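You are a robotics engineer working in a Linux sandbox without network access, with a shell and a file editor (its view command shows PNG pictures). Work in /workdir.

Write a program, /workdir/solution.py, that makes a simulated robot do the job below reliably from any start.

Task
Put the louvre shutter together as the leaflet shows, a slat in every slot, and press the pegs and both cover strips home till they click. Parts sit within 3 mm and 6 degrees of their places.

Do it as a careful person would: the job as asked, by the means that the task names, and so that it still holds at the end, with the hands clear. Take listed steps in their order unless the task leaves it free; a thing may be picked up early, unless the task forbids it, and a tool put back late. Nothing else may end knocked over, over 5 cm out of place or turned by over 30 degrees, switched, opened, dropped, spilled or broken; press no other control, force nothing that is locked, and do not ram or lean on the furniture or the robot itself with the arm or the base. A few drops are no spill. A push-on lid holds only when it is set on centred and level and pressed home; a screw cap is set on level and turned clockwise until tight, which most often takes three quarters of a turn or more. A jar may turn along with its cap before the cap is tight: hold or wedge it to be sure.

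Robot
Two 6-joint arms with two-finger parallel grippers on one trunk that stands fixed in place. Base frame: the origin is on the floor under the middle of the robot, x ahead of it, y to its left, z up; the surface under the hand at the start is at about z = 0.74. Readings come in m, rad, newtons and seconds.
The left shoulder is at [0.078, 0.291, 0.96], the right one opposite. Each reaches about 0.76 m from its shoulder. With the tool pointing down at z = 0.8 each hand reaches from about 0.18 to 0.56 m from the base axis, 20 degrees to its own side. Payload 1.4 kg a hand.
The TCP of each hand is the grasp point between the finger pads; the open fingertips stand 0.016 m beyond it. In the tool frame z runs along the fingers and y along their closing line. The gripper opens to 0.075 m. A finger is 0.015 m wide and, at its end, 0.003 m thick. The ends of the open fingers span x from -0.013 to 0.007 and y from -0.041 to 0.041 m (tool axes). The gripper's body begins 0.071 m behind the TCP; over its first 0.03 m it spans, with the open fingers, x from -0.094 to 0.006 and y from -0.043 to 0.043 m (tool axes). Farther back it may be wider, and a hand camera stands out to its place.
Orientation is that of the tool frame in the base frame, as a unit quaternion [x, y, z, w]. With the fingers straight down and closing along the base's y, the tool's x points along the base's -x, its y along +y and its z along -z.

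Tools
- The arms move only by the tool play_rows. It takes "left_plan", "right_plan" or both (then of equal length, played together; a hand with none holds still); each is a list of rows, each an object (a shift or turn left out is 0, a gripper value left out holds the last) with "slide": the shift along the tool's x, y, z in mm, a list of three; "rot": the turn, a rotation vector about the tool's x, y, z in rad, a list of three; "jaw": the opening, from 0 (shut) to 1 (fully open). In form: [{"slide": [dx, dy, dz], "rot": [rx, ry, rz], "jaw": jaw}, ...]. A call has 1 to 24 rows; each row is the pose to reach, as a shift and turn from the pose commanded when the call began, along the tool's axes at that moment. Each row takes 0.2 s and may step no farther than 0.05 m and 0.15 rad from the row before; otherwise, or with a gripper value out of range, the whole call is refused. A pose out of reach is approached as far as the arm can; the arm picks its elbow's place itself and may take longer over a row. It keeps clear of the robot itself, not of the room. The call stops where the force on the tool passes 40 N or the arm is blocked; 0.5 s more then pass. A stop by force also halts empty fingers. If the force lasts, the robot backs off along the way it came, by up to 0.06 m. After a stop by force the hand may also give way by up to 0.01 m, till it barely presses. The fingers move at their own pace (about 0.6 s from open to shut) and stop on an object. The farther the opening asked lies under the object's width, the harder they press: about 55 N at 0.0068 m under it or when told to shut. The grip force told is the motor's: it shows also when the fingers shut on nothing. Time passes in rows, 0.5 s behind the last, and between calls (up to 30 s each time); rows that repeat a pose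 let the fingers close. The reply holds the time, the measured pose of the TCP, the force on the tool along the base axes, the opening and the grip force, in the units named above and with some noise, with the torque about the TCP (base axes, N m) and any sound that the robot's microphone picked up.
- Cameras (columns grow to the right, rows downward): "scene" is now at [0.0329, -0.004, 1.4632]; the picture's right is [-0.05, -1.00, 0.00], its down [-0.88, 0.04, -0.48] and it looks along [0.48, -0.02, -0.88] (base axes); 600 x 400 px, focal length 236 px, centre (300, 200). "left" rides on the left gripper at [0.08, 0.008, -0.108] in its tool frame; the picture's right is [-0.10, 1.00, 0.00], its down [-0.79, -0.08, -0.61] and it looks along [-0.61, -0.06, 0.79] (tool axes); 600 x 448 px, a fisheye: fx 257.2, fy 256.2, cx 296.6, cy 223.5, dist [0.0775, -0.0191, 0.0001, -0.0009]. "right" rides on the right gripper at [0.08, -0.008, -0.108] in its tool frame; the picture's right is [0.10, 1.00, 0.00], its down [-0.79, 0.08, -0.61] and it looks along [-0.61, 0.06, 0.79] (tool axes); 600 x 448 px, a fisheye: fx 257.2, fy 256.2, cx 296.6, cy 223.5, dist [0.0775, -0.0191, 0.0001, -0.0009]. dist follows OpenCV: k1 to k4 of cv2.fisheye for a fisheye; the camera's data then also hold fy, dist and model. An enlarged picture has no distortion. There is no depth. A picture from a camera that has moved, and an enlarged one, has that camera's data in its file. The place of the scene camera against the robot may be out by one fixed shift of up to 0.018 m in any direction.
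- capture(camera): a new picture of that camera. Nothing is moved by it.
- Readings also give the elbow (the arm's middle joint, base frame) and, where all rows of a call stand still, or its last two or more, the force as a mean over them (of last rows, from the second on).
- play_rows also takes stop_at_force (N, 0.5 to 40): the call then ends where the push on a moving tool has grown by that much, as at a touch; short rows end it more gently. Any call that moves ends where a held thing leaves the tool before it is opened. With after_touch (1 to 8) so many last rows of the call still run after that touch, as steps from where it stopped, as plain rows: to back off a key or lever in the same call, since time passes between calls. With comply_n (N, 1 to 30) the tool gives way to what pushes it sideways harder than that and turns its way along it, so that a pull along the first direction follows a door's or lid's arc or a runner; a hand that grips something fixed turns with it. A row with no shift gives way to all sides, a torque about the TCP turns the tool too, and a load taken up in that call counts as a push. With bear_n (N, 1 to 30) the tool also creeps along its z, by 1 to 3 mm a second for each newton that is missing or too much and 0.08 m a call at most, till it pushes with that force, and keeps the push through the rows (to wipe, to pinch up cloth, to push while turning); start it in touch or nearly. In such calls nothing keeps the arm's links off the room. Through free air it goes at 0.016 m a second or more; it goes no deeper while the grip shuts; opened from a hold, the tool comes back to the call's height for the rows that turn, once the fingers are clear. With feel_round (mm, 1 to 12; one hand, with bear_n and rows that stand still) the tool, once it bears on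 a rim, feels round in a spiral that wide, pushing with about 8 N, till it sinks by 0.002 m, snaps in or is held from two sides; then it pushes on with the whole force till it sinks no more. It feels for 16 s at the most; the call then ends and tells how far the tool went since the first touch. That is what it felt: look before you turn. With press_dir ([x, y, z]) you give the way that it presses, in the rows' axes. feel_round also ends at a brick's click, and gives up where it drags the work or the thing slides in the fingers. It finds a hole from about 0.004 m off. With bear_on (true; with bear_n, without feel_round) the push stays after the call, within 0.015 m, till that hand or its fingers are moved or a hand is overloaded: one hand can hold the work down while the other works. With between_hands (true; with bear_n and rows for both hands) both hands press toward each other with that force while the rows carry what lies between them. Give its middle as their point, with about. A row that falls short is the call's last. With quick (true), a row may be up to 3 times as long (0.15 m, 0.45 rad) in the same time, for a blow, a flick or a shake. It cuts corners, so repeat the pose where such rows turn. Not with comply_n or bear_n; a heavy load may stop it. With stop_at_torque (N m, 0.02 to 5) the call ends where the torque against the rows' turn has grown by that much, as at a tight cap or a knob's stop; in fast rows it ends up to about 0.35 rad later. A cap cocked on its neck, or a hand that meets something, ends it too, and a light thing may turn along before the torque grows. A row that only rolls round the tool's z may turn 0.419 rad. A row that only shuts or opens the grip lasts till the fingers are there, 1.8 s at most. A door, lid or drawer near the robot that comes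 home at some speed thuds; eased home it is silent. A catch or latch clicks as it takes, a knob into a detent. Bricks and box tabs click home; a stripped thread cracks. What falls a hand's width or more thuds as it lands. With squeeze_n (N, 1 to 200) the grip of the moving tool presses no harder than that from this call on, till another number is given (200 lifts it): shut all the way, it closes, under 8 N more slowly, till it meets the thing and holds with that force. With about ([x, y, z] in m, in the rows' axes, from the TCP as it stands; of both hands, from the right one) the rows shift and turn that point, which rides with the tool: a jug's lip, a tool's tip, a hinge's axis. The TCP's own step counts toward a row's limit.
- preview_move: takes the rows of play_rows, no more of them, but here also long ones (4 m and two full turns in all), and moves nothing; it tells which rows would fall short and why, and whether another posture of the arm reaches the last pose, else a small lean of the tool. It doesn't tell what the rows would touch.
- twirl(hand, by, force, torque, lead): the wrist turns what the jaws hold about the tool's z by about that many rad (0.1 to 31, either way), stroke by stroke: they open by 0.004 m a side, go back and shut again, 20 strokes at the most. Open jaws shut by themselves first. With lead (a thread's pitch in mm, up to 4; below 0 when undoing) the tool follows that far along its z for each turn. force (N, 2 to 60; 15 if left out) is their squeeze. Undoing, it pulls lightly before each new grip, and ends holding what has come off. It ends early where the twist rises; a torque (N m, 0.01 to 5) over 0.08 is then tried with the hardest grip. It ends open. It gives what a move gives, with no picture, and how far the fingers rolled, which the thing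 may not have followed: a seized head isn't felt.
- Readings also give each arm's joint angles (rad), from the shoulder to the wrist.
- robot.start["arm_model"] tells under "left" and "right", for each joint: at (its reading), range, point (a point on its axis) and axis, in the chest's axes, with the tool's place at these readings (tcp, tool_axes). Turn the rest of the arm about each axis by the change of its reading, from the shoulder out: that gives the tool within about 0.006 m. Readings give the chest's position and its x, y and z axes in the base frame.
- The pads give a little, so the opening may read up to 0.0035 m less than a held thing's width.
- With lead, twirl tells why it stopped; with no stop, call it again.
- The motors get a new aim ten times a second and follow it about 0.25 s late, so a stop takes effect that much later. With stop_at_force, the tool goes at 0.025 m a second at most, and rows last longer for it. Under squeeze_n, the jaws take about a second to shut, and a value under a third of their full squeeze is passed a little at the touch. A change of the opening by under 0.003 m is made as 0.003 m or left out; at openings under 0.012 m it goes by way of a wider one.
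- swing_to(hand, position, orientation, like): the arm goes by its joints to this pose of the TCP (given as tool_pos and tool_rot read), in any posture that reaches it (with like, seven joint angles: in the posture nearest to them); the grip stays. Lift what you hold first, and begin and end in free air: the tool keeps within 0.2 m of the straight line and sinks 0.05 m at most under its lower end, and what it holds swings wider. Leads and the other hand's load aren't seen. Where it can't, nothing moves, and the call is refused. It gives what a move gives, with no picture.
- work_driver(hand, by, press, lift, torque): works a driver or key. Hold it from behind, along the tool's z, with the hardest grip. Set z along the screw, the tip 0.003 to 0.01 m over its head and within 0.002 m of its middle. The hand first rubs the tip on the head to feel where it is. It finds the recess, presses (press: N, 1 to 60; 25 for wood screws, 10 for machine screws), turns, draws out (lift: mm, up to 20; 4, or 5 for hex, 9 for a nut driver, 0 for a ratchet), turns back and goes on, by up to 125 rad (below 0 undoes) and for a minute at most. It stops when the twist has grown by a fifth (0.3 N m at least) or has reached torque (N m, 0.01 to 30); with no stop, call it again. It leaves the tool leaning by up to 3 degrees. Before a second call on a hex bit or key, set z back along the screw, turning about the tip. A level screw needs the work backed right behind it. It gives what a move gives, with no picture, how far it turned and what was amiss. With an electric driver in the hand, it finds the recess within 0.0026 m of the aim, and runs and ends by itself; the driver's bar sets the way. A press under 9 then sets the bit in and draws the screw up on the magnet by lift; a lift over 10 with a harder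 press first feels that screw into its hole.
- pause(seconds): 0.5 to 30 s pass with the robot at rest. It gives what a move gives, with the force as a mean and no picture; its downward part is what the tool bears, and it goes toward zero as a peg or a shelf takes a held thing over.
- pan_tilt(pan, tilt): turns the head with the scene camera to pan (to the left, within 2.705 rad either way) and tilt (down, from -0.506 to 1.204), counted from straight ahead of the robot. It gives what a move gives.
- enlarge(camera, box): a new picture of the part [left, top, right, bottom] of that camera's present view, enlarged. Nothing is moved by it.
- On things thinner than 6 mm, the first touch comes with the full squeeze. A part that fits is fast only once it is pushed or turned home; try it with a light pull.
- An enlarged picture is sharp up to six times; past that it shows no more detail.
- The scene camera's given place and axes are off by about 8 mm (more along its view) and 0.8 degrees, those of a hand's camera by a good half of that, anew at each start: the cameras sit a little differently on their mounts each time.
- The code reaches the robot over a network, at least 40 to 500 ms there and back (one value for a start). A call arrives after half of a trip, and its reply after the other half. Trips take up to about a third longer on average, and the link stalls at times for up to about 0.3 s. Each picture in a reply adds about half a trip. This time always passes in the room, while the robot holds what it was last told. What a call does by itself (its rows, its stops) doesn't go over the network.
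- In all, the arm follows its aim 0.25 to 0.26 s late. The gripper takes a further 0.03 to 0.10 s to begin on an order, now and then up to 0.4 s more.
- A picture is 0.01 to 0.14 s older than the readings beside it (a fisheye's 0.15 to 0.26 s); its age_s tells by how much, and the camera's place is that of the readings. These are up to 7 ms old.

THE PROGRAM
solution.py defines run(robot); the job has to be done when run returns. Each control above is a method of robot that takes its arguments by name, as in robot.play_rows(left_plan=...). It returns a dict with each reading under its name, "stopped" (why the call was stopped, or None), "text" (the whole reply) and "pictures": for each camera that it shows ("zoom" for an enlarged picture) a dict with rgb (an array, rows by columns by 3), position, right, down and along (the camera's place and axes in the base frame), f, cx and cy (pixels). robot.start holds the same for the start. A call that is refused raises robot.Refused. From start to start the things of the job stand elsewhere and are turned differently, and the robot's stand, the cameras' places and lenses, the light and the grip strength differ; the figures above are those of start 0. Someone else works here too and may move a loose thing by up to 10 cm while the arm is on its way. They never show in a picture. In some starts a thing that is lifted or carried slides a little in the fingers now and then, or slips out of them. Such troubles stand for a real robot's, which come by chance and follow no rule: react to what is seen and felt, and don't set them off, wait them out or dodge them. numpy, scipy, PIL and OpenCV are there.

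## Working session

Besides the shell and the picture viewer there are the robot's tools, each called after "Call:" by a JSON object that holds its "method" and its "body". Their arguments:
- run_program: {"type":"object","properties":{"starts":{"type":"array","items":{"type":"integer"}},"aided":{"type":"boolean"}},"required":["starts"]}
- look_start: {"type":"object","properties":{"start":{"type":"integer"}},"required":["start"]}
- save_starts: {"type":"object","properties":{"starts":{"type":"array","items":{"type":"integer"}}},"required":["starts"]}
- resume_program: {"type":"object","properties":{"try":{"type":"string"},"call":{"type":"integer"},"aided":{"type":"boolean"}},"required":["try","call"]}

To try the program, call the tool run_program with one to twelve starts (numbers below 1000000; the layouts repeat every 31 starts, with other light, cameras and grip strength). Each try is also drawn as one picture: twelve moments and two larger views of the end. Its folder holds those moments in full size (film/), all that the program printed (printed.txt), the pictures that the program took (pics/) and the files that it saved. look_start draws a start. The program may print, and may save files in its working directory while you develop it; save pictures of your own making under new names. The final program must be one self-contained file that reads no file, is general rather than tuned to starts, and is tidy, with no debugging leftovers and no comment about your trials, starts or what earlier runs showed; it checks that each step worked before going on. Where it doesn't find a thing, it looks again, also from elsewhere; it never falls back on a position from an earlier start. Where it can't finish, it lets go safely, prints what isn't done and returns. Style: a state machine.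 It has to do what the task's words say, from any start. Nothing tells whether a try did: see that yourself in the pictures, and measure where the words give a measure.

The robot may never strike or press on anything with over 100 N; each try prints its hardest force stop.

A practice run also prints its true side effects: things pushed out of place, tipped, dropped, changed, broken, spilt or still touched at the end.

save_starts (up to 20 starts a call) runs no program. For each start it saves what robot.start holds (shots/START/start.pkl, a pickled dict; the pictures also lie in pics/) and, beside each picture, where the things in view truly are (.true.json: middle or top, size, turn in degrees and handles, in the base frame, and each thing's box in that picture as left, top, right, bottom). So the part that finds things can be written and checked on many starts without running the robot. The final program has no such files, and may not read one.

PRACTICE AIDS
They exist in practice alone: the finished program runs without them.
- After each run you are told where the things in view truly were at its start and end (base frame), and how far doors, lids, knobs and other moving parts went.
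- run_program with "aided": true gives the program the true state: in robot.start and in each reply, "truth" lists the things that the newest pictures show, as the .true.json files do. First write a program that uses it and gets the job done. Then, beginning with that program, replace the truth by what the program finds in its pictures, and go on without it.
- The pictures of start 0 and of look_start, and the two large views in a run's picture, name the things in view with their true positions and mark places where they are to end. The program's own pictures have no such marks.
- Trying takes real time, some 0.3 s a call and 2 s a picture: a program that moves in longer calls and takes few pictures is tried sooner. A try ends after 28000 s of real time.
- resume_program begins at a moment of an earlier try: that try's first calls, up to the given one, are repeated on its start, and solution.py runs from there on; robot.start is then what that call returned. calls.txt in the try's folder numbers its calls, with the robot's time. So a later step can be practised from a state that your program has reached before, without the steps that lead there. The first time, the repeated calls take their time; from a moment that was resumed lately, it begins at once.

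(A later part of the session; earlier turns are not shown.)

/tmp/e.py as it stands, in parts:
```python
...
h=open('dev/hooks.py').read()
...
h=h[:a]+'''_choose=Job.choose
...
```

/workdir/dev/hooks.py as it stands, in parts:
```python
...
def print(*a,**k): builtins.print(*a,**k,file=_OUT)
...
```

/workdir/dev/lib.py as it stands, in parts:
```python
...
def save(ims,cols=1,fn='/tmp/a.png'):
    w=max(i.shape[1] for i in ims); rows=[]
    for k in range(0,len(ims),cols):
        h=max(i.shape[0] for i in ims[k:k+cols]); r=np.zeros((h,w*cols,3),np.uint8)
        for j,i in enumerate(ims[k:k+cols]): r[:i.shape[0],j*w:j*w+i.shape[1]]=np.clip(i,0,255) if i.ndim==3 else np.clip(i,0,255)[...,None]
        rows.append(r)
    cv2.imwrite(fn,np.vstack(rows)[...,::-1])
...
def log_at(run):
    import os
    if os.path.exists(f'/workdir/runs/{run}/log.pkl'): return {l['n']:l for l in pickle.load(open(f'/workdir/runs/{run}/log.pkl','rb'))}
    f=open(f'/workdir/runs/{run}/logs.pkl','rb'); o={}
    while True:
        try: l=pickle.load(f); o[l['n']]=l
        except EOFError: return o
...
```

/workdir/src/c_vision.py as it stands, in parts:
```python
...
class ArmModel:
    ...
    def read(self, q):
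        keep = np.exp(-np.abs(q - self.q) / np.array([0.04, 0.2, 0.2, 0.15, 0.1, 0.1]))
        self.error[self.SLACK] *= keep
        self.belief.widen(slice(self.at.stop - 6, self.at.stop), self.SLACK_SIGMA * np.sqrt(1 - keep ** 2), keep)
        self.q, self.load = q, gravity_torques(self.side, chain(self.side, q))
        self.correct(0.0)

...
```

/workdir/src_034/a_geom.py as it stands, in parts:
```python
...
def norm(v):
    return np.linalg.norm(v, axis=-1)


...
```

```bash
cd /workdir; grep -n "seat 17" runs/035_start12/out.txt | head; awk '/seat 17/{f=1} f' runs/035_start12/out.txt | cut -c1-200 | head -70
```

```text
458:=== 636 t=1022.5 wall=2113 seat 17 left strip insert 1.5 roll 0 taken [63.  -0.  14.8] lean [-0.34  0.  ]
485:=== 667 t=1069.4 wall=2218 seat 17 right strip tamp 0.4 roll 0 taken [ 0.5  0.  21. ] lean [0. 0.]
=== 636 t=1022.5 wall=2113 seat 17 left strip insert 1.5 roll 0 taken [63.  -0.  14.8] lean [-0.34  0.  ]
638 l look strip:0.95/176/2.9 strip:0.73/122/1.5
640 l look strip:0.94/176/1.4
641 l at grasp [ 1.3  0.1  0.5 -1.8  3.1 -1.8] F [-1.  -0.1  0.5] w 38.0
644 l look strip:0.94/163/1.0
route [-0.002 -0.001 -0.002 -0.    -0.024]
646 l look held strip:0.84/163/1.0 stile:0.95/183/0.5 stile:0.86/252/0.7 rail:0.98/75/0.1 rail:0.93/65/0.6
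648 l look strip:0.98/42/0.1 stile:0.96/121/1.2 stile:0.89/254/0.3 rail:0.99/67/0.1 rail:0.88/25/0.2
648 l ready [-1.5  3.4 -1.6 -1.1  0.  -3.1] F [-0.2 -0.1  0. ] w 24.7
650 l look strip:0.98/38/0.1 stile:0.96/129/0.8 stile:0.90/253/0.4 rail:0.99/77/0.0 rail:0.87/26/0.1
650 l ready [ 1.8  0.4  0.4 -1.5  0.  -4.1] F [-0.8 -0.1 -0.2] w 24.7
652 l look strip:0.98/46/0.1 stile:0.92/121/1.3 stile:0.81/252/1.6 rail:0.98/57/0.1 rail:0.74/29/0.3
652 l ready [-3.7  1.2 -2.4  0.  -1.6  0.1] F [0.5 0.5 0. ] w 24.7
653 l slide 0.0 1 9.7 [-0.4  0.4  1.4  1.2 -2.4  3.3] F [-0.2  1.6  2.1] w 24.7
654 l slide 0.9 1 9.4 [-0.3  0.1  1.4  1.5 -2.6  4.3] F [-0.8  1.4  6.5] w 24.7
655 l slide 2.1 5 8.6 [-0.5 -0.9  1.6  2.  -3.   5.6] F [-0.2  1.1  1.2] w 24.7
656 l slide 2.1 1 8.7 [ 0.1 -0.1  1.6  1.3 -4.5  3.6] F [-2.6  2.4  3.3] w 24.7
657 l slide 3.3 5 7.0 [-0.4 -1.2  1.8  9.2 -4.7  2.9] F [-0.3  0.4  0.9] w 24.7
658 l slide 3.3 1 6.6 [-0.3 -1.3  1.6  7.2 -3.6  1.2] F [-0.7  1.   4.4] w 24.7
659 l slide 4.0 5 5.4 [-0.6 -1.4  1.6 11.3 -3.1  2.2] F [ 0.6 -0.3  1.7] w 24.7
660 l slide 4.0 1 4.7 [-0.4 -1.3  1.3  8.4 -1.2  0.4] F [-1.1  0.7  6.1] w 24.7
661 l slide 4.0 5 4.6 [-0.3 -1.3  1.1  8.7 -0.3  0.3] F [0.1 1.3 2.9] w 24.7
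662 l look strip:0.30/27/0.1 stile:0.91/136/2.6 stile:0.88/245/1.2 rail:0.99/78/0.0 rail:0.89/24/0.1
663 l slide 0.0 1 3.8 [ 0.9  1.9  0.  -0.2 -0.1 -2.9] F [0.6 0.2 1.3] w 24.7
667 l look stile:0.97/143/1.7 stile:0.91/255/0.4 rail:0.98/86/0.1 rail:0.88/26/0.2 strip:0.96/20/6.4
   seated strip 3.8 [ 0.  -0.4 10.1 -0.2 -1.  -5. ]
   inspect strip 10.2 5.0 0 0 0
=== 667 t=1069.4 wall=2218 seat 17 right strip tamp 0.4 roll 0 taken [ 0.5  0.  21. ] lean [0. 0.]
670 r look stile:0.98/58/0.3 stile:0.83/261/0.8 wider0.42>0.48 rail:0.42/72/0.3 rail:0.95/45/0.2 strip:0.82/16/0.8
673 r tamped 16 5.7 [ -0.9  -0.8  -5.7   7.1 -12.7  -5.5] F [-2.6 -0.5 18.1] w 0.0
676 r look stile:0.98/60/0.0 stile:0.83/260/0.4 wider0.31>0.50 rail:0.31/59/0.4 rail:0.97/37/0.3 strip:0.98/12/2.0
   to go 3.8
Setback: the strip does not go home
RESCUE back in place None
SKIPPED strip
=== 686 t=1108.0 wall=2284 seat 18 left strip insert 1.8 roll 0 taken [64.6 -0.  15.1] lean [-0.48  0.  ]
688 l look strip:0.96/176/1.3
690 l look strip:0.95/176/0.8
691 l at grasp [-0.5 -0.2  0.2  4.4  2.8 -2.1] F [-0.8 -0.3 -0.1] w 37.7
694 l look strip:0.92/165/0.3
696 l look held strip:0.93/95/0.9 stile:0.91/103/1.0 wider0.20>0.55 stile:0.20/271/0.3 rail:0.98/84/0.4 rail:0.97/34/0.7
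698 l look strip:0.97/53/0.5 stile:0.95/76/0.5 wider0.21>0.15 stile:0.21/252/0.5 rail:0.97/77/0.3 rail:0.93/30/0.0
698 l ready [-3.2  2.1 -3.   1.9 -0.   3.4] F [0.1 0.7 0.5] w 24.7
700 l look strip:0.98/38/0.5 stile:0.97/72/0.3 wider0.21>0.13 stile:0.21/254/0.4 rail:0.96/87/0.3 rail:0.89/25/0.1
700 l ready [ 2.9  0.7  2.1  0.8 -0.   1.5] F [-0.5  0.5 -1.1] w 24.7
702 l look strip:0.99/53/0.0 stile:0.95/74/0.1 wider0.19>0.25 stile:0.19/253/0.3 rail:0.97/76/0.2 rail:0.92/30/0.1
702 l ready [-2.6  2.6 -2.4 -2.2  0.   1.2] F [-0.8  1.1 -0.1] w 24.7
703 l slide 0.0 1 5.0 [ 1.2  0.9  0.2 -3.4  0.  -1.1] F [ 1.1  0.2 -0.2] w 24.7
704 l slide 0.2 1 2.2 [ 0.8 -0.5  0.2 -2.4  0.  -4.5] F [-0.1 -0.4  1.6] w 24.7
708 l look stile:0.97/138/0.2 wider0.23>0.29 stile:0.23/257/0.5 rail:0.96/101/0.3 rail:0.95/29/0.2 strip:0.80/15/0.7
   seated strip 2.2 [-0.   0.1  1.5  0.1 -0.7  0.8]
   inspect strip 1.6 0.8 0 0 0
=== 708 t=1136.9 wall=2347 seat 18 right strip tamp 1.4 roll 0 taken [-0.  -4.6 22.6] lean [0.   0.48]
712 r look wider0.52>0.53 stile:0.52/106/0.8 stile:0.00/0/0.0 rail:0.98/56/0.6 rail:0.99/47/0.8 strip:0.97/80/0.2
715 r tamped 16 0.5 [-0.4  0.  -0.3 -2.3 -2.  -5.7] F [-1.6 -1.5 14.8] w 0.0
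[716] STOP stopped in row 7 (right hand): the arm was blocked (hand on something outside); the commanded pose is now the measured one
716 r tamped 21 0.4 [ -2.8   0.9   1.2  -2.9 -12.    1.6] F [1.8 0.7 0.8] w 0.0
[717] SOUND snap
[717] STOP stopped in row 22 (right hand): the arm was blocked (hand on something outside); the commanded pose is now the measured one
717 r tamped 25 -1.0 [ -2.1   0.8   2.5  -4.  -22.    0.1] F [1.6 1.  2.8] w 0.0
720 r look wider0.59>0.59 stile:0.59/101/1.1 stile:0.00/0/0.0 rail:0.96/55/0.5 rail:0.98/49/0.8 strip:0.95/77/0.8
   to go -0.7
723 REVIEW stile:0.76/339/1.0 rail:0.94/116/0.3 rail:0.94/113/0.1 stile:0.75/224/0.0 peg:1.00/48/0.1 peg:0.99/48/0.1 peg:0.99/48/0.2 peg:0.99/48/0.1 slat:0.70/103/0.1 slat:0.73/103/0.1 slat:0.78/103/0
The shutter is together.
END [1, 1, 1, 1, 1, 1, 1, 1, 1, 1, 1, 1, 1, 1, 1, 1, 1, 1, 1]
wall calls/pics [1779.  458.] cpu 97
```

```bash
cd /workdir; cat dev/sl3.py | head -40; cat dev/pg.py | head -30; cat dev/lib.py | head -60
```

```text
import pickle,sys,numpy as np
np.set_printoptions(precision=1,suppress=True,linewidth=200)
run,a,b=sys.argv[1],int(sys.argv[2]),int(sys.argv[3])
for c in pickle.load(open(f'/workdir/runs/{run}/calls.pkl','rb')):
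    if a<=c['n']<=b:
        t=c['r'].get('truth') or []
        S=[x for x in t if x['name']=='slotted stile']; R=[x for x in t if x['name']=='tenoned rail']
        if len(S)<2: continue
        s=np.array([x['centre'] for x in S]); mid=s.mean(0)
        if len(R)==2: u=np.subtract(R[1]['centre'],R[0]['centre']); u/=np.linalg.norm(u)
        else: continue
        v=np.cross([0,0,1],u); M=np.array([u,v,[0,0,1]])
        L=[x for x in t if x['name']=='louvre slat' and x['centre'][2]>.7595 and np.linalg.norm(np.subtract(x['centre'],mid))<.13]
        print(c['n'],'mid',mid[:2]*1e3,'yaw',round(np.degrees(np.arctan2(u[1],u[0])),1),[x['yaw'] for x in S+R],'d',M[:2]@(s[1]-s[0])*1e3,[(M@(x['centre']-mid)*1e3,x['yaw'],x['tilt']) for x in L])
import pickle,sys,numpy as np
run,a,b=sys.argv[1],int(sys.argv[2]),int(sys.argv[3])
for c in pickle.load(open(f'/workdir/runs/{run}/calls.pkl','rb')):
    if a<=c['n']<=b:
        t=c['r'].get('truth') or []; h=[k[:-5] for k in c['a'] if k.endswith('_plan')]
        if not h: continue
        p=np.array(c['r'][h[0]+'_tool_pos'])
        near=lambda n,k=1:[([round(v*1e3) for v in x['centre']],x['yaw'],x['tilt']) for x in sorted([x for x in t if x['name']==n],key=lambda x:np.linalg.norm(x['centre']-p))[:k]]
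        print(c['n'],np.round(p*1e3,1),*near('walnut peg'),*near('tenoned rail'),*near('slotted stile',2))
import glob,pickle,sys,time,json
for _f in sorted(glob.glob('/workdir/src/*.py')): exec(compile(open(_f).read(),_f,'exec'))
SEEN=[]; NCALL=[0]
np.set_printoptions(precision=4,suppress=True,linewidth=170)
def save(ims,cols=1,fn='/tmp/a.png'):
    w=max(i.shape[1] for i in ims); rows=[]
    for k in range(0,len(ims),cols):
        h=max(i.shape[0] for i in ims[k:k+cols]); r=np.zeros((h,w*cols,3),np.uint8)
        for j,i in enumerate(ims[k:k+cols]): r[:i.shape[0],j*w:j*w+i.shape[1]]=np.clip(i,0,255) if i.ndim==3 else np.clip(i,0,255)[...,None]
        rows.append(r)
    cv2.imwrite(fn,np.vstack(rows)[...,::-1])
def log_of(s): return pickle.load(open(f'/workdir/runs/{"011" if s<10 else "012"}_start{s}/log.pkl','rb'))
def draw_fit(im,f,sc=1,col=(0,255,0)):
    if len(f.edges)<1: return im
    px,n,J=f.project(f.offset); w,s=f.measure(px,n,3)
    for u,a,b in zip(px,w,s): cv2.circle(im,tuple(np.round((u+.5)*sc-.5).astype(int).tolist()),1 if sc>1 else 0,col if b>0 and abs(a)<1 else (255,0,0),-1)
    return im
def rectify(v,T,ax,lim,res,at=0):
    a=np.arange(lim[0],lim[1],res); b=np.arange(lim[2],lim[3],res)[::-1]
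    X=np.full((len(b),len(a),3),float(at)); X[...,ax[0]]=a[None]; X[...,ax[1]]=b[:,None]
    u=v.project(apply(T,X)); im=cv2.remap(v.rgb,u[...,0].astype(np.float32),u[...,1].astype(np.float32),cv2.INTER_CUBIC)
    return np.clip(im,0,255).astype(np.uint8),a,b
def grid(im,a,b,step=.005):
    im=im.copy()
    for x in np.arange(np.ceil(a.min()/step),a.max()/step):
        i=int(np.argmin(abs(a-x*step))); im[::4,i]=(0,255,255) if x%2==0 else (0,120,255)
        if x%2==0: cv2.putText(im,f'{x*step*1000:.0f}',(i+1,10),0,.35,(255,255,255))
    for y in np.arange(np.ceil(b.min()/step),b.max()/step):
        i=int(np.argmin(abs(b-y*step))); im[i,::4]=(0,255,255) if y%2==0 else (0,120,255)
        if y%2==0: cv2.putText(im,f'{y*step*1000:.0f}',(1,i-1),0,.35,(255,255,255))
    return im
import types
def load_state(fn):
    m=types.ModuleType('<run_path>'); m.__dict__.update(globals()); sys.modules['<run_path>']=m
    return pickle.load(open(fn,'rb'))[0]
def log_at(run):
    import os
    if os.path.exists(f'/workdir/runs/{run}/log.pkl'): return {l['n']:l for l in pickle.load(open(f'/workdir/runs/{run}/log.pkl','rb'))}
    f=open(f'/workdir/runs/{run}/logs.pkl','rb'); o={}
    while True:
        try: l=pickle.load(f); o[l['n']]=l
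        except EOFError: return o
COLS=[(255,0,0),(0,160,0),(0,0,255),(220,140,0),(160,0,200),(0,170,170),(0,0,0)]
def scatter(series,xl,yl,title='',size=300,line=False):
    im=np.full((size,size,3),255,np.uint8)
    def P(x,y): return int((x-xl[0])/(xl[1]-xl[0])*size),int(size-(y-yl[0])/(yl[1]-yl[0])*size)
    cv2.line(im,P(xl[0],0),P(xl[1],0),(200,200,200)); cv2.line(im,P(0,yl[0]),P(0,yl[1]),(200,200,200)); cv2.rectangle(im,(0,0),(size-1,size-1),(0,0,0))
    for c,(x,y) in zip(itertools.cycle(COLS),series):
        for a,b in zip(x,y):
            if np.isfinite(a+b): cv2.circle(im,P(a,b),2,c,-1)
    cv2.putText(im,f'{title} x{xl} y{yl}',(3,12),0,.38,(0,0,0)); return im
```

```bash
cd /workdir; cat > dev/tr.py <<'E'
import pickle,sys,numpy as np
run,a,b,name=sys.argv[1],int(sys.argv[2]),int(sys.argv[3]),sys.argv[4]
last=None
for c in pickle.load(open(f'/workdir/runs/{run}/calls.pkl','rb')):
    if a<=c['n']<=b:
        t=c['r'].get('truth') or []; h=[k[:-5] for k in c['a'] if k.endswith('_plan')]
        if not h: continue
        p=np.array(c['r'][h[0]+'_tool_pos'])
        near=lambda n,k=1:[([round(v*1e3,1) for v in x['centre']],x['yaw'],x['tilt']) for x in sorted([x for x in t if n in x['name']],key=lambda x:np.linalg.norm(x['centre']-p))[:k]]
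        print(c['n'],np.round(p*1e3,1),*[y for n in name.split(',') for y in near(n)])
E
python3 dev/tr.py 035_start12 650 690 strip,stile; python3 - <<'E'
import pickle
for c in pickle.load(open('/workdir/runs/035_start12/calls.pkl','rb')):
    if c['n']==716: print(c['r']['text'][:1500]); print(c['a'])
    if c['n']==715: print(c['r']['text'][:1500])
E
```

```text
651 [401.9 -26.8 811. ] ([417.0, -80.0, 756.0], 112.0, 0)
653 [400.5 -25.1 800. ] ([417.0, -80.0, 756.0], 112.0, 0)
654 [400.1 -25.2 799.5] ([417.0, -80.0, 756.0], 112.0, 0)
655 [400.1 -25.1 799.1] ([417.0, -80.0, 756.0], 112.0, 0)
656 [401.5 -23.  798.4] ([417.0, -80.0, 756.0], 112.0, 0)
657 [400.3 -24.6 797. ] ([417.0, -80.0, 756.0], 112.0, 0)
658 [399.9 -24.4 796.2] ([417.0, -80.0, 756.0], 112.0, 0)
659 [400.3 -24.5 795.5] ([417.0, -80.0, 756.0], 112.0, 0)
660 [399.9 -24.4 794.7] ([417.0, -80.0, 756.0], 112.0, 0)
661 [399.9 -24.3 795.1] ([417.0, -80.0, 756.0], 112.0, 0)
663 [400.1 -25.3 796.2] ([417.0, -81.0, 756.0], 112.0, 0)
664 [400.9 -24.2 796.1] ([417.0, -81.0, 756.0], 112.0, 0)
665 [401.7 -24.6 796.3] ([417.0, -81.0, 756.0], 112.0, 0)
666 [401.1 -18.5 814.9] ([417.0, -81.0, 756.0], 112.0, 0)
668 [ 192.3  300.1 1000.2] ([417.0, -81.0, 756.0], 112.0, 0)
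669 [412.7 -87.  844.5] ([417.0, -81.0, 756.0], 112.0, 0)
671 [424.2 -83.1 813.1] ([417.0, -81.0, 756.0], 112.0, 0)
672 [423.9 -84.3 804.9] ([417.0, -81.0, 756.0], 112.0, 0)
673 [423.3 -87.5 801.5] ([418.0, -81.0, 756.0], 112.0, 0)
674 [422.  -85.4 804. ] ([418.0, -81.0, 756.0], 112.0, 0)
675 [424.1 -85.7 828.9] ([418.0, -81.0, 756.0], 112.0, 0)
677 [ 128.9 -410.1 1001.9] ([418.0, -81.0, 756.0], 112.0, 0)
683 [422.6 -82.  866.6] ([418.0, -81.0, 756.0], 112.0, 0)
686 [ 127.4 -408.5 1000.4] ([418.0, -81.0, 756.0], 112.0, 0)
687 [420.7 367.6 807.9] ([563.0, -22.0, 756.0], 112.0, 0)
689 [426.1 367.3 788.2] ([563.0, -22.0, 756.0], 112.0, 0)
time: 1156.6
left_tool_pos: [0.1899, 0.3009, 1.0001]
left_tool_rot: [-0.003, 0.997, -0.001, 0.08]
left_force: [0.3, -0.6, 0.3]
left_ft_torque: [0.03, 0.01, 0.01]
left_grip_width: 0.0377
left_grip_force: 0.1
left_joint angles: [-0.009, -0.52, 0.0, 2.11, 1.391, 1.569, -0.003]
left_elbow: [-0.0509, 0.2989, 1.1891]
right_tool_pos: [0.5536, -0.0316, 0.7926]
right_tool_rot: [-0.167, 0.961, 0.058, 0.211]
right_force: [-1.6, -1.5, 14.8]
right_ft_torque: [0.04, -0.09, 0.0]
right_grip_width: 0.0
right_grip_force: 40.7
right_joint angles: [0.494, 1.077, 0.0, 0.96, 0.661, 1.593, 0.145]
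right_elbow: [0.2821, -0.1798, 1.085]
right joints allow a turn about the tool's z of: [1.92, -2.269]
chest position: [-0.0001, 0.0001, 0.9598]
chest axes: [[1.0, 0.0, 0.0003], [0.0, 1.0, 0.0], [-0.0003, 0.0, 1.0]]
head pan, tilt: [-0.08, 0.998]
time: 1159.1
left_tool_pos: [0.19, 0.3008, 1.0001]
left_tool_rot: [-0.002, 0.997, -0.001, 0.08]
left_force: [-0.7, 0.3, 0.6]
left_ft_torque: [-0.02, 0.0, 0.0]
left_grip_width: 0.0377
left_grip_force: 0.0
left_joint angles: [-0.009, -0.52, 0.0, 2.11, 1.391, 1.567, -0.003]
left_elbow: [-0.0509, 0.2989, 1.1891]
right_tool_pos: [0.5579, -0.0294, 0.796]
right_tool_rot: [-0.163, 0.959, 0.062, 0.221]
right_force: [1.8, 0.7, 0.8]
right_ft_torque: [0.02, -0.01, -0.04]
right_grip_width: 0.0
right_grip_force: 41.0
right_joint angles: [0.494, 1.075, 0.0, 0.956, 0.648, 1.595, 0.152]
right_elbow: [0.2819, -0.181, 1.0863]
right joints allow a turn about the tool's z of: [1.92, -2.269]
chest position: [0.0001, 0.0001, 0.9598]
chest axes: [[1.0, 0.0, 0.0], [0.0, 1.0, 0.0], [0.0, 0.0, 1.0]]
head pan, tilt: [-0.08, 0.998]
stops so far: 1
stopped in row 7 (right hand): the arm was blocked (hand on something outside); the commanded pose is now the measured one
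{'right_plan': [{'slide': [5.4580917671677165, -0.7622945700552219, 4.022525250000797], 'rot': [0.003668677358242918, 0.01792831884657624, 0.0003177818321482668]}, {'slide': [10.950821741992911, -1.5335943373848138, 7.949151939354415], 'rot': [0.007356770616715295, 0.03585244793023227, 0.0006155993345932221]}, {'slide': [16.476523897898332, -2.31370002893258, 11.779622150695612], 'rot': [0.01106411077455746, 0.05377238451227976, 0.0008933712911294862]}, {'slide': [22.03353202219227, -3.102410069759337, 15.513707483827854], 'rot': [0.014790528775226843, 0.07168812604590777, 0.0011510164742325078]}, {'slide': [27.620180238345228, -3.8995206535899496, 19.15120901681677], 'rot': [0.018535855487753616, 0.08959967017650883, 0.001388453636627549]}, {'slide': [33.234803526862144, -4.70482581421483, 22.691957257660157], 'rot': [0.022299921687985873, 0.10750701474205243, 0.0016056015028605847]}, {'slide': [33.234803526862144, -4.70482581421483, 22.691957257660157], 'rot': [0.022299921687985873, 0.10750701474205243, 0.0016056015028605847]}]}
```

```bash
cd /workdir; ls runs/035_start12 | head -60 | tr '\n' ' '; python3 - <<'E'
exec(open('/workdir/dev/lib.py').read())
L=log_at('035_start12')
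ims=[]
for n in (652,662,667,670,676,684):
    if n in L: ims.append(L[n]['pic']['rgb'])
print([i.shape for i in ims]); save(ims,3)
import pickle
for c in pickle.load(open('/workdir/runs/035_start12/calls.pkl','rb')):
    if c['n'] in (651,661,666,669,675,683,686):
        print(c['n'],[(x['name'],x['centre'],x['yaw'],x['tilt']) for x in c['r']['truth'] if 'strip' in x['name'] or 'cover' in x['name']])
E
```

```text
calls.pkl calls.txt drop_686.pkl film film.png logs.pkl out.txt pics printed.txt solution.py state_139.pkl state_155.pkl state_18.pkl state_236.pkl state_262.pkl state_291.pkl state_322.pkl state_34.pkl state_349.pkl state_362.pkl state_397.pkl state_408.pkl state_432.pkl state_473.pkl state_49.pkl state_494.pkl state_513.pkl state_540.pkl state_57.pkl state_571.pkl state_606.pkl state_634.pkl state_636.pkl state_686.pkl state_73.pkl state_99.pkl [(448, 600, 3), (448, 600, 3), (448, 600, 3), (448, 600, 3), (448, 600, 3), (448, 600, 3)]
651 []
661 []
666 []
669 []
675 []
683 []
686 []
```

View /tmp/a.png

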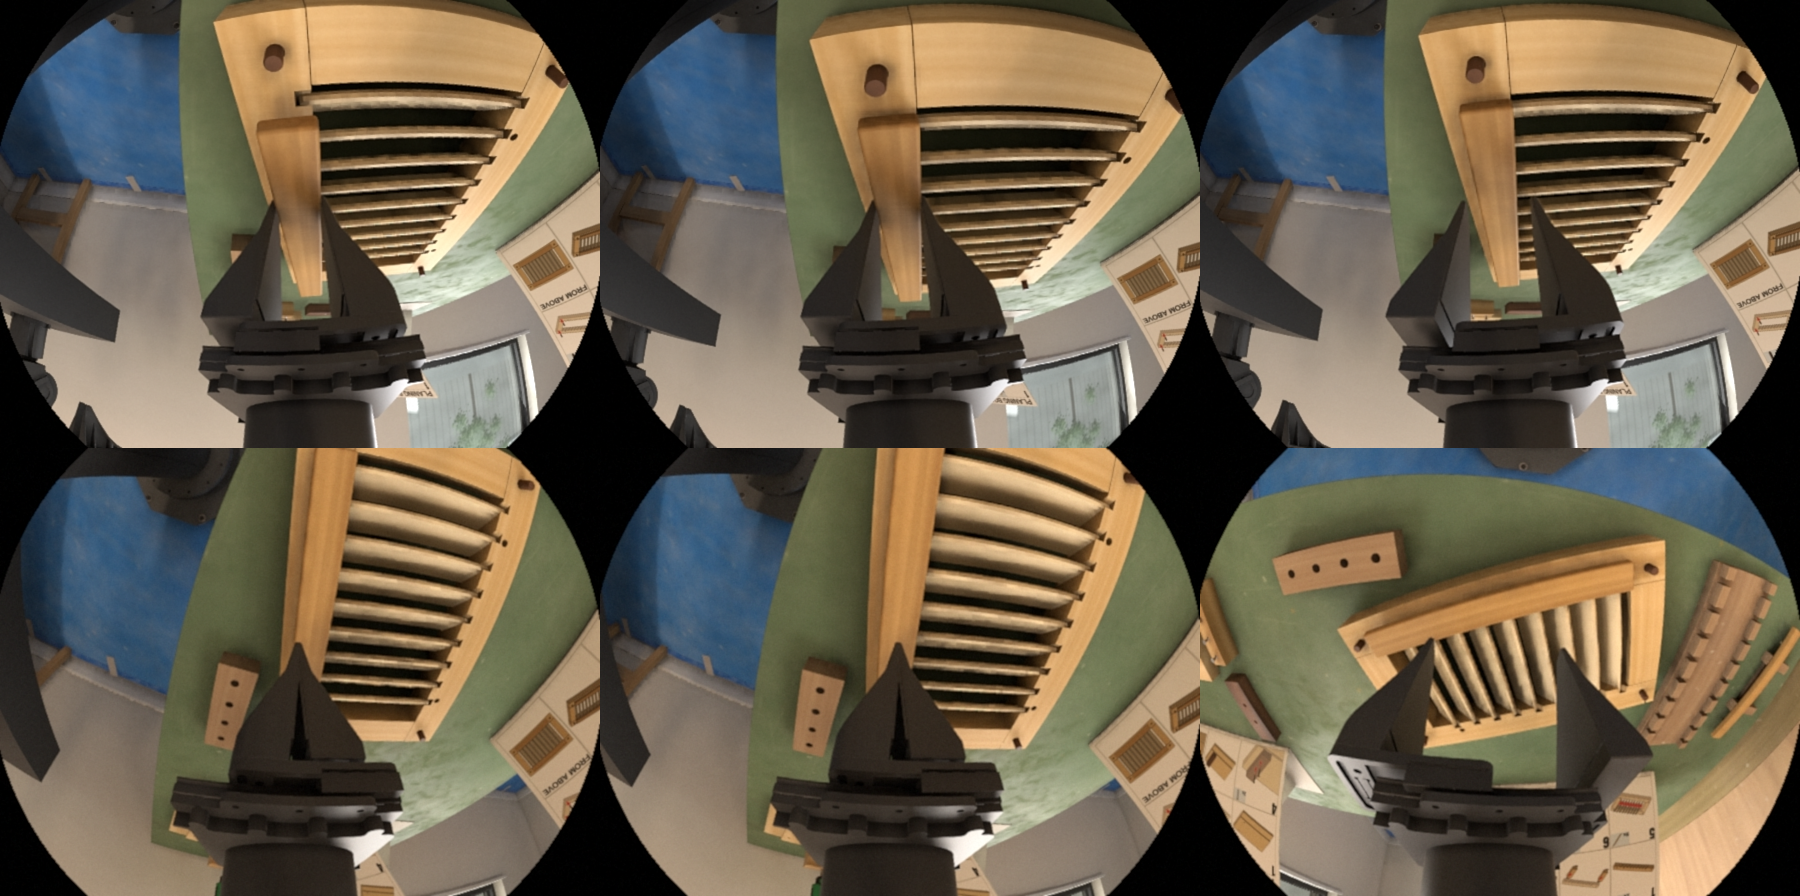

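```bash
cd /workdir; cat dev/seat.sh; dev/seat.sh 035_start14 403 | cut -c1-150 | head -60
```

```text
#!/bin/bash
# seat.sh run n  : the log from call n to the next seat
awk -v n="=== $2 " 'index($0,n)==1{p=1;print;next} /^===/{p=0} p' /workdir/runs/$1/out.txt | sed -e 's/ [a-z]*:0.00\/0\/0.0//g' -e 's/  */ /g' -e 's/\[ /[/g' -e 's/ \]/]/g' | cut -c1-150
=== 403 t=705.6 wall=1440 seat 10 left slat insert 2.2 roll -0.1 taken [0.5 1.6 20.9] lean [0. -0.1]
406 l look wider0.57>0.58 slat:0.57/176/1.2 slat:0.89/113/2.2 slat:0.85/176/1.6
408 l look wider0.53>0.54 slat:0.53/176/0.5
409 l at grasp [-0.7 -0.5 -1.1 7. -2.6 -4.3] F [0.6 0.4 0.3] w 19.8
414 l look held wider0.74>0.62 slat:0.74/111/0.7 stile:0.93/291/0.9 stile:0.94/213/0.4 rail:0.99/79/0.1 rail:0.83/99/0.2
416 l look slat:0.79/85/0.5 stile:0.89/171/2.0 stile:0.93/208/0.4 rail:0.99/79/0.0 rail:0.80/93/0.1
416 l ready [0. -2.2 -1.2 1.8 -1.8 -0.] F [-0.2 0.5 0.] w 5.1
418 l look slat:0.82/82/0.5 stile:0.88/169/0.7 stile:0.91/207/0.7 rail:0.99/79/0.1 rail:0.81/90/0.0
418 l ready [0.8 2.5 -2.4 0. 0. 0.] F [-0.2 0.6 0.8] w 5.1
420 l look slat:0.83/81/0.5 stile:0.90/159/0.1 stile:0.92/206/0.5 rail:0.99/79/0.1 rail:0.80/89/0.0
420 l ready [0.1 -1.3 -0.6 0. 0. 0.] F [-1. 1.5 0.6] w 5.1
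421 l slide 0.0 1 33.7 [1.2 6.3 0.6 -2.1 0. 0.] F [-0.7 1.4 1.2] w 5.1
422 l slide 0.0 1 29.9 [2.3 10.5 1. -27.6 0.1 0.] F [-1.7 1.1 0.4] w 5.1
423 l slide 0.0 1 31.1 [2.1 10.3 1.2 -28.4 0.1 7.4] F [0.1 1.6 1.8] w 5.1
424 l look slat:0.84/80/0.5 stile:0.90/139/0.7 stile:0.93/180/0.3 rail:0.98/79/0.0 rail:0.83/55/0.0
427 l look held wider0.68>0.59 slat:0.68/111/0.5 stile:0.91/280/0.6 stile:0.94/213/0.2 rail:0.99/79/0.0 rail:0.83/95/0.2
429 l look slat:0.80/94/0.6 stile:0.87/163/2.0 stile:0.93/204/0.3 rail:0.98/79/0.1 rail:0.78/86/0.0
429 l ready [-1.7 -2.7 1. -0. -0. 3.4] F [0.7 -1.6 -1.2] w 5.1
431 l look slat:0.79/91/0.5 stile:0.89/163/0.4 stile:0.92/205/0.3 rail:0.99/79/0.0 rail:0.80/86/0.1
431 l ready [-1.7 -0.4 -1.1 0. -0. 3.7] F [-1.3 0.8 0.3] w 5.1
433 l look slat:0.81/88/0.5 stile:0.90/161/0.5 stile:0.94/203/0.1 rail:0.98/79/0.0 rail:0.79/83/0.1
433 l ready [-1.8 -0.6 0.7 0. -0. 1.4] F [1.3 -0.2 -0.3] w 5.1
434 l slide 0.0 1 34.3 [0.8 8.3 0.8 -13.8 0. 3.] F [-1. 1.2 1.] w 5.1
435 l slide 0.0 1 31.7 [1.9 11.5 1.1 -27. 0.1 4.2] F [-0.5 1.8 1.1] w 5.1
436 l look slat:0.80/84/0.6 stile:0.90/139/0.8 stile:0.94/177/0.2 rail:0.98/79/0.0 rail:0.84/53/0.0
439 l look held wider0.61>0.66 slat:0.61/109/1.2 stile:0.92/267/0.9 stile:0.93/213/0.2 rail:0.99/79/0.1 rail:0.84/94/0.1
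440 l look SCENE wider0.00>0.00 stile:0.99/113/1.0 stile:0.90/32/0.2 rail:0.95/82/0.1
442 l look slat:0.81/95/0.1 stile:0.87/164/1.9 stile:0.92/202/0.6 rail:0.98/79/0.0 rail:0.78/80/0.1
442 l ready [-1.6 -0.7 0.2 -0. -0. 2.2] F [-0.5 1.3 0.3] w 5.1
444 l look slat:0.80/88/0.1 stile:0.91/159/0.2 stile:0.92/202/0.3 rail:0.99/79/0.0 rail:0.78/82/0.1
444 l ready [-1.8 -1.6 -0.3 -0. -0. 3.1] F [-0.4 0.8 -0.1] w 5.1
446 l look slat:0.79/85/0.1 stile:0.90/154/0.6 stile:0.93/203/0.2 rail:0.99/79/0.1 rail:0.80/82/0.1
446 l ready [-1. -1.5 -0.1 0. -0.3 2.] F [-1.2 1.5 -0.3] w 5.1
447 l slide 0.0 1 34.2 [1.9 10.3 0.4 -17.1 0. 4.3] F [-1. 1.4 2.3] w 5.1
448 l slide 0.0 1 31.6 [2.5 13. 0.6 -33.7 0.1 2.3] F [-1.4 2.5 1.2] w 5.1
449 l look slat:0.79/84/0.5 stile:0.89/124/0.6 stile:0.93/177/0.2 rail:0.98/79/0.0 rail:0.87/49/0.0
452 l look held wider0.55>0.46 slat:0.55/106/0.5 stile:0.93/262/0.3 stile:0.94/210/0.1 rail:0.99/79/0.1 rail:0.84/91/0.1
453 l look SCENE wider0.00>0.00 stile:0.97/110/0.9 stile:0.80/31/0.1 rail:0.94/84/0.1
455 l look slat:0.78/92/0.1 stile:0.83/159/2.1 stile:0.91/201/0.9 rail:0.99/79/0.0 rail:0.77/80/0.1
455 l ready [-2.1 -1. -1.2 -0. -0. 0.9] F [-0.9 0.8 0.5] w 5.1
457 l look slat:0.77/84/0.2 stile:0.90/154/0.1 stile:0.93/200/0.2 rail:0.99/79/0.1 rail:0.78/79/0.1
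457 l ready [-2.5 -0.7 -1.2 -0. -0. 2.3] F [-0.1 1.3 1.3] w 5.1
459 l look slat:0.78/85/0.2 stile:0.88/154/0.3 stile:0.93/201/0.3 rail:0.99/79/0.1 rail:0.81/75/0.0
459 l ready [-1.8 1.4 0.3 0. -0.1 3.8] F [-0.7 1.5 0.4] w 5.1
460 l slide 0.0 1 36.0 [0.8 10.6 0.9 -19.1 0.1 0.] F [-1.4 1.5 2.1] w 5.1
461 l slide 0.0 1 32.4 [1.8 14.7 1.1 -37.4 0.1 5.9] F [-1.4 1.6 3.] w 5.1
462 l look slat:0.79/82/0.4 stile:0.87/117/0.8 stile:0.93/175/0.1 rail:0.98/79/0.0 rail:0.90/46/0.0
465 l look held wider0.71>0.60 slat:0.71/110/1.3 stile:0.92/260/1.0 stile:0.93/205/0.2 rail:0.98/79/0.0 rail:0.84/82/0.1
466 l look SCENE wider0.00>0.00 stile:0.98/109/1.1 stile:0.89/33/0.1 rail:0.96/74/0.1
468 l look slat:0.79/96/0.3 stile:0.89/163/1.9 stile:0.93/201/0.5 rail:0.98/79/0.0 rail:0.76/77/0.1
468 l ready [-0.3 -0.1 -2.8 -0. -0.1 3.] F [-0.9 1. 0.] w 5.1
469 l slide 0.0 1 37.9 [2.4 10.7 0.8 -26.4 0.1 2.8] F [0.6 0.1 1.5] w 5.1
470 l slide 0.0 1 33.8 [4. 15.6 1.5 -38. 0.2 -0.6] F [-1.1 2.1 2.7] w 5.1
471 l look slat:0.77/81/1.1 stile:0.91/119/1.9 stile:0.93/175/0.5 rail:0.98/79/0.0 rail:0.90/40/0.0
474 l look held wider0.75>0.91 slat:0.91/57/0.8 stile:0.91/264/1.1 stile:0.93/212/0.3 rail:0.98/79/0.0 rail:0.80/84/0.1
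475 l look SCENE wider0.00>0.00 stile:0.98/109/1.1 stile:0.90/33/0.2 rail:0.98/72/0.1
477 l look slat:0.78/81/1.1 stile:0.85/156/1.7 stile:0.93/195/0.3 rail:0.99/79/0.0 rail:0.76/72/0.0
477 l ready [-1.8 0.8 -0.6 -1.2 0. -0.] F [-0.7 0.5 1.2] w 5.1
479 l look slat:0.78/82/0.9 stile:0.86/149/0.3 stile:0.93/195/0.3 rail:0.98/79/0.1 rail:0.78/72/0.0
479 l ready [-2. 0.7 -0.8 -5.7 0. -0.1] F [-0.1 0.7 1.] w 5.1
```

```bash
cd /workdir; dev/seat.sh 035_start14 403 | cut -c1-150 | tail -n +61 | grep -v " look [a-z]*:" | head -30; python3 - <<'E'
exec(open('/workdir/dev/lib.py').read())
L=log_at('035_start14')
ims=[L[n]['pic']['rgb'] for n in (414,420,424)]
ims=[cv2.resize(i[:300,60:540],None,fx=1.35,fy=1.35,interpolation=cv2.INTER_CUBIC) for i in ims]
save(ims,3)
E
```

```text
481 l ready [-1.7 0.7 -0.9 -4.8 0. -0.1] F [-1.4 0.5 0.2] w 5.1
482 l slide 0.0 1 31.4 [0.2 1.1 0.8 0. 0. 0.] F [-1.1 1.4 0.9] w 5.1
483 l slide 0.0 1 26.9 [0.6 1.4 0.8 -3.2 0. -0.1] F [-0.8 0.9 0.4] w 5.1
484 l slide 0.0 1 13.7 [3.9 0.8 1. -3.8 0.1 -2.9] F [-1.3 2. 1.2] w 5.1
485 l slide 0.4 1 6.1 [4.4 5.5 1.2 -1. 0.1 -9.] F [-2.3 2.5 2.2] w 5.1
486 l slide 2.0 1 5.7 [4.5 6. 1.3 -8. 1.4 -10.2] F [-2.1 4.5 5.3] w 5.1
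487 l slide 3.0 1 6.0 [4.5 5.6 1.5 -20.6 3.8 -6.6] F [2.5 -0.2 2.6] w 5.1
 seated slat 6.0 [-0.3 -1. 8.8 -0.1 10.1 13.8]
 inspect slat 8.5 1.8 0 0 0
```

View /tmp/a.png

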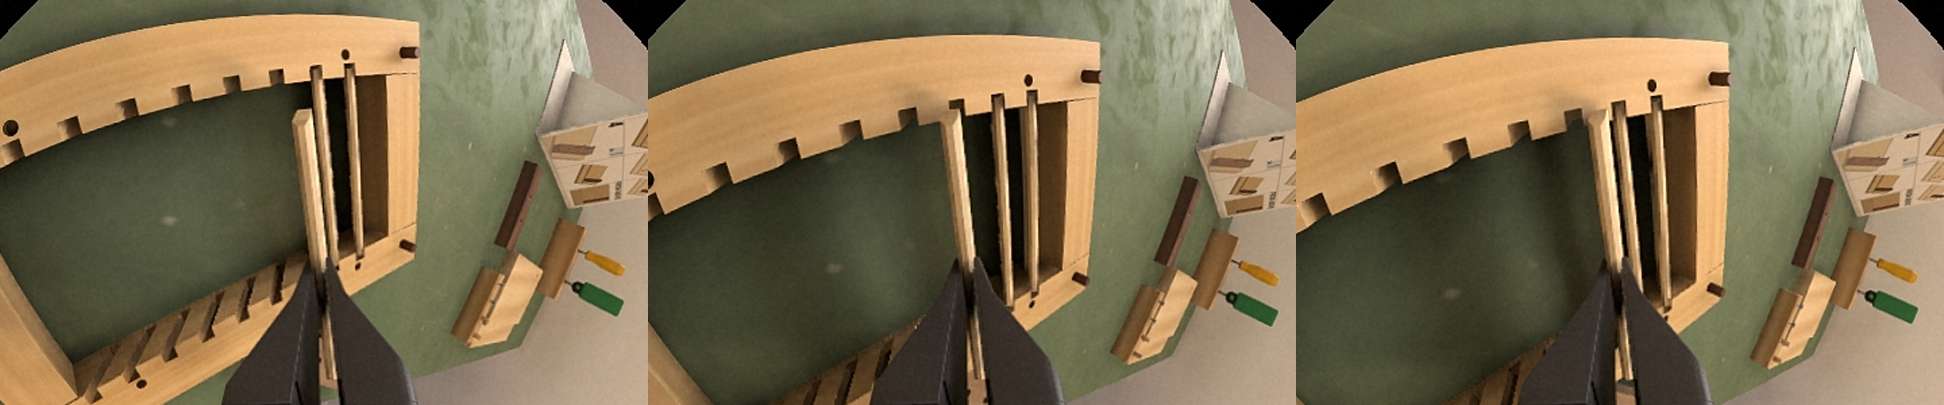

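```bash
cd /workdir; cat dev/ov.py; cat dev/replay.py; ls runs/035_start14/state_* | tr '\n' ' '
```

```text
"""ov.py run:n0:n[:name] ... -> crops round the fitted bodies, /tmp/a.png"""
import sys; sys.path.insert(0,'/workdir/dev')
from replay import *
import numpy as np,cv2
tiles=[]
for arg in sys.argv[1:]:
    run,n0,n1,*name=arg.split(':'); n0,n1=int(n0),int(n1); got=[]
    def patch(G,j):
        C=G['Cell']; old=C.see
        def see(self,view,body,least=None):
            if G['NCALL'][0]==n1:
                fit=self.fit(view,body)
                if len(fit.edges):
                    px,nn,J=fit.project(fit.offset); w,s=fit.measure(px,nn,3); got.append((view,body.name,px,(s>0)&(abs(w)<1),fit.score))
            return old(self,view,body,least)
        C.see=see
    replay(run,n0,n1,patch)
    sel=[g for g in got if not name or g[1]==name[0]][:1 if name else 99]; P=np.vstack([g[2] for g in sel]); c=(P.min(0)+P.max(0))/2; r=max(np.ptp(P,axis=0).max()/2+25,45); sc=300/r
    M=np.array([[sc,0,300-sc*c[0]],[0,sc,300-sc*c[1]]]); im=cv2.warpAffine(np.uint8(got[0][0].rgb),M,(600,600),flags=cv2.INTER_CUBIC)
    for g in got:
        for u,ok in zip(g[2],g[3]): cv2.circle(im,tuple(np.round(M@np.r_[u,1]).astype(int).tolist()),1,(0,255,0) if ok else (255,0,0),-1)
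    cv2.putText(im,arg+' '+' '.join(f'{g[4]:.2f}' for g in sel),(4,14),0,.5,(255,255,255)); tiles.append(im)
while len(tiles)%min(3,len(tiles)): tiles.append(tiles[0]*0)
k=min(3,len(tiles)); cv2.imwrite('/tmp/a.png',np.vstack([np.hstack(tiles[i:i+k]) for i in range(0,len(tiles),k)])[...,::-1])
"""replay(run, state_n, until, hook): re-runs a try's own program on its recorded replies."""
import pickle,sys,types,io,os,builtins
class Done(BaseException): pass
def replay(run,n0,until,patch=None,quiet=True):
    d=f'/workdir/runs/{run}'
    calls={c['n']:c for c in pickle.load(open(d+'/calls.pkl','rb'))}
    pics={}; f=open(d+'/logs.pkl','rb')
    while True:
        try: l=pickle.load(f); pics[l['n']]=l
        except EOFError: break
    os.makedirs('/tmp/rp',exist_ok=True); os.chdir('/tmp/rp')
    m=types.ModuleType('<run_path>'); sys.modules['<run_path>']=m; G=m.__dict__
    exec(compile(open(d+'/solution.py').read(),'sol','exec'),G)
    G['_alias']=lambda:None; G['save_state']=lambda j:None
    G['print']=(lambda *a,**k:None) if quiet else builtins.print
    class Robot:
        class Refused(Exception): pass
        def __getattr__(s,name):
            def f(**a):
                n=G['NCALL'][0]+1
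                if n>until: raise Done
                if name in('capture','enlarge'):
                    l=pics[n]; assert l['cam']==a['camera'],(n,l['cam'],a)
                    return {'pictures':{a['camera'] if name=='capture' else 'zoom':l['pic']}}
                assert calls[n]['control']==name
                return calls[n]['r']
            return f
    j,G['NCALL'][0]=pickle.load(open(f'{d}/state_{n0}.pkl','rb')); j.cell.robot=Robot()
    last=max(n for n,l in pics.items() if n<=n0 and l['cam']=='scene' and l['box'] is None)
    j.cell.overview=G['View'](pics[last]['pic'],j.cell.head)
    if patch: patch(G,j)
    try: j.run(j.choose)
    except Done: pass
    return G,j
runs/035_start14/state_127.pkl runs/035_start14/state_143.pkl runs/035_start14/state_18.pkl runs/035_start14/state_183.pkl runs/035_start14/state_207.pkl runs/035_start14/state_235.pkl runs/035_start14/state_272.pkl runs/035_start14/state_296.pkl runs/035_start14/state_309.pkl runs/035_start14/state_335.pkl runs/035_start14/state_34.pkl runs/035_start14/state_390.pkl runs/035_start14/state_403.pkl runs/035_start14/state_499.pkl runs/035_start14/state_51.pkl runs/035_start14/state_529.pkl runs/035_start14/state_565.pkl runs/035_start14/state_618.pkl runs/035_start14/state_647.pkl runs/035_start14/state_666.pkl runs/035_start14/state_692.pkl runs/035_start14/state_694.pkl runs/035_start14/state_726.pkl runs/035_start14/state_92.pkl 
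```

```bash
cd /workdir; rm -f /tmp/a.png; python3 dev/ov.py 035_start14:403:414:slat 035_start14:403:420:slat 035_start14:403:424:slat 035_start14:403:474:slat 035_start14:403:477:slat 035_start14:403:481:slat; ls -la /tmp/a.png
```

```text
-rw-r--r-- 1 agent agent 2745360 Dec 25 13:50 /tmp/a.png
```

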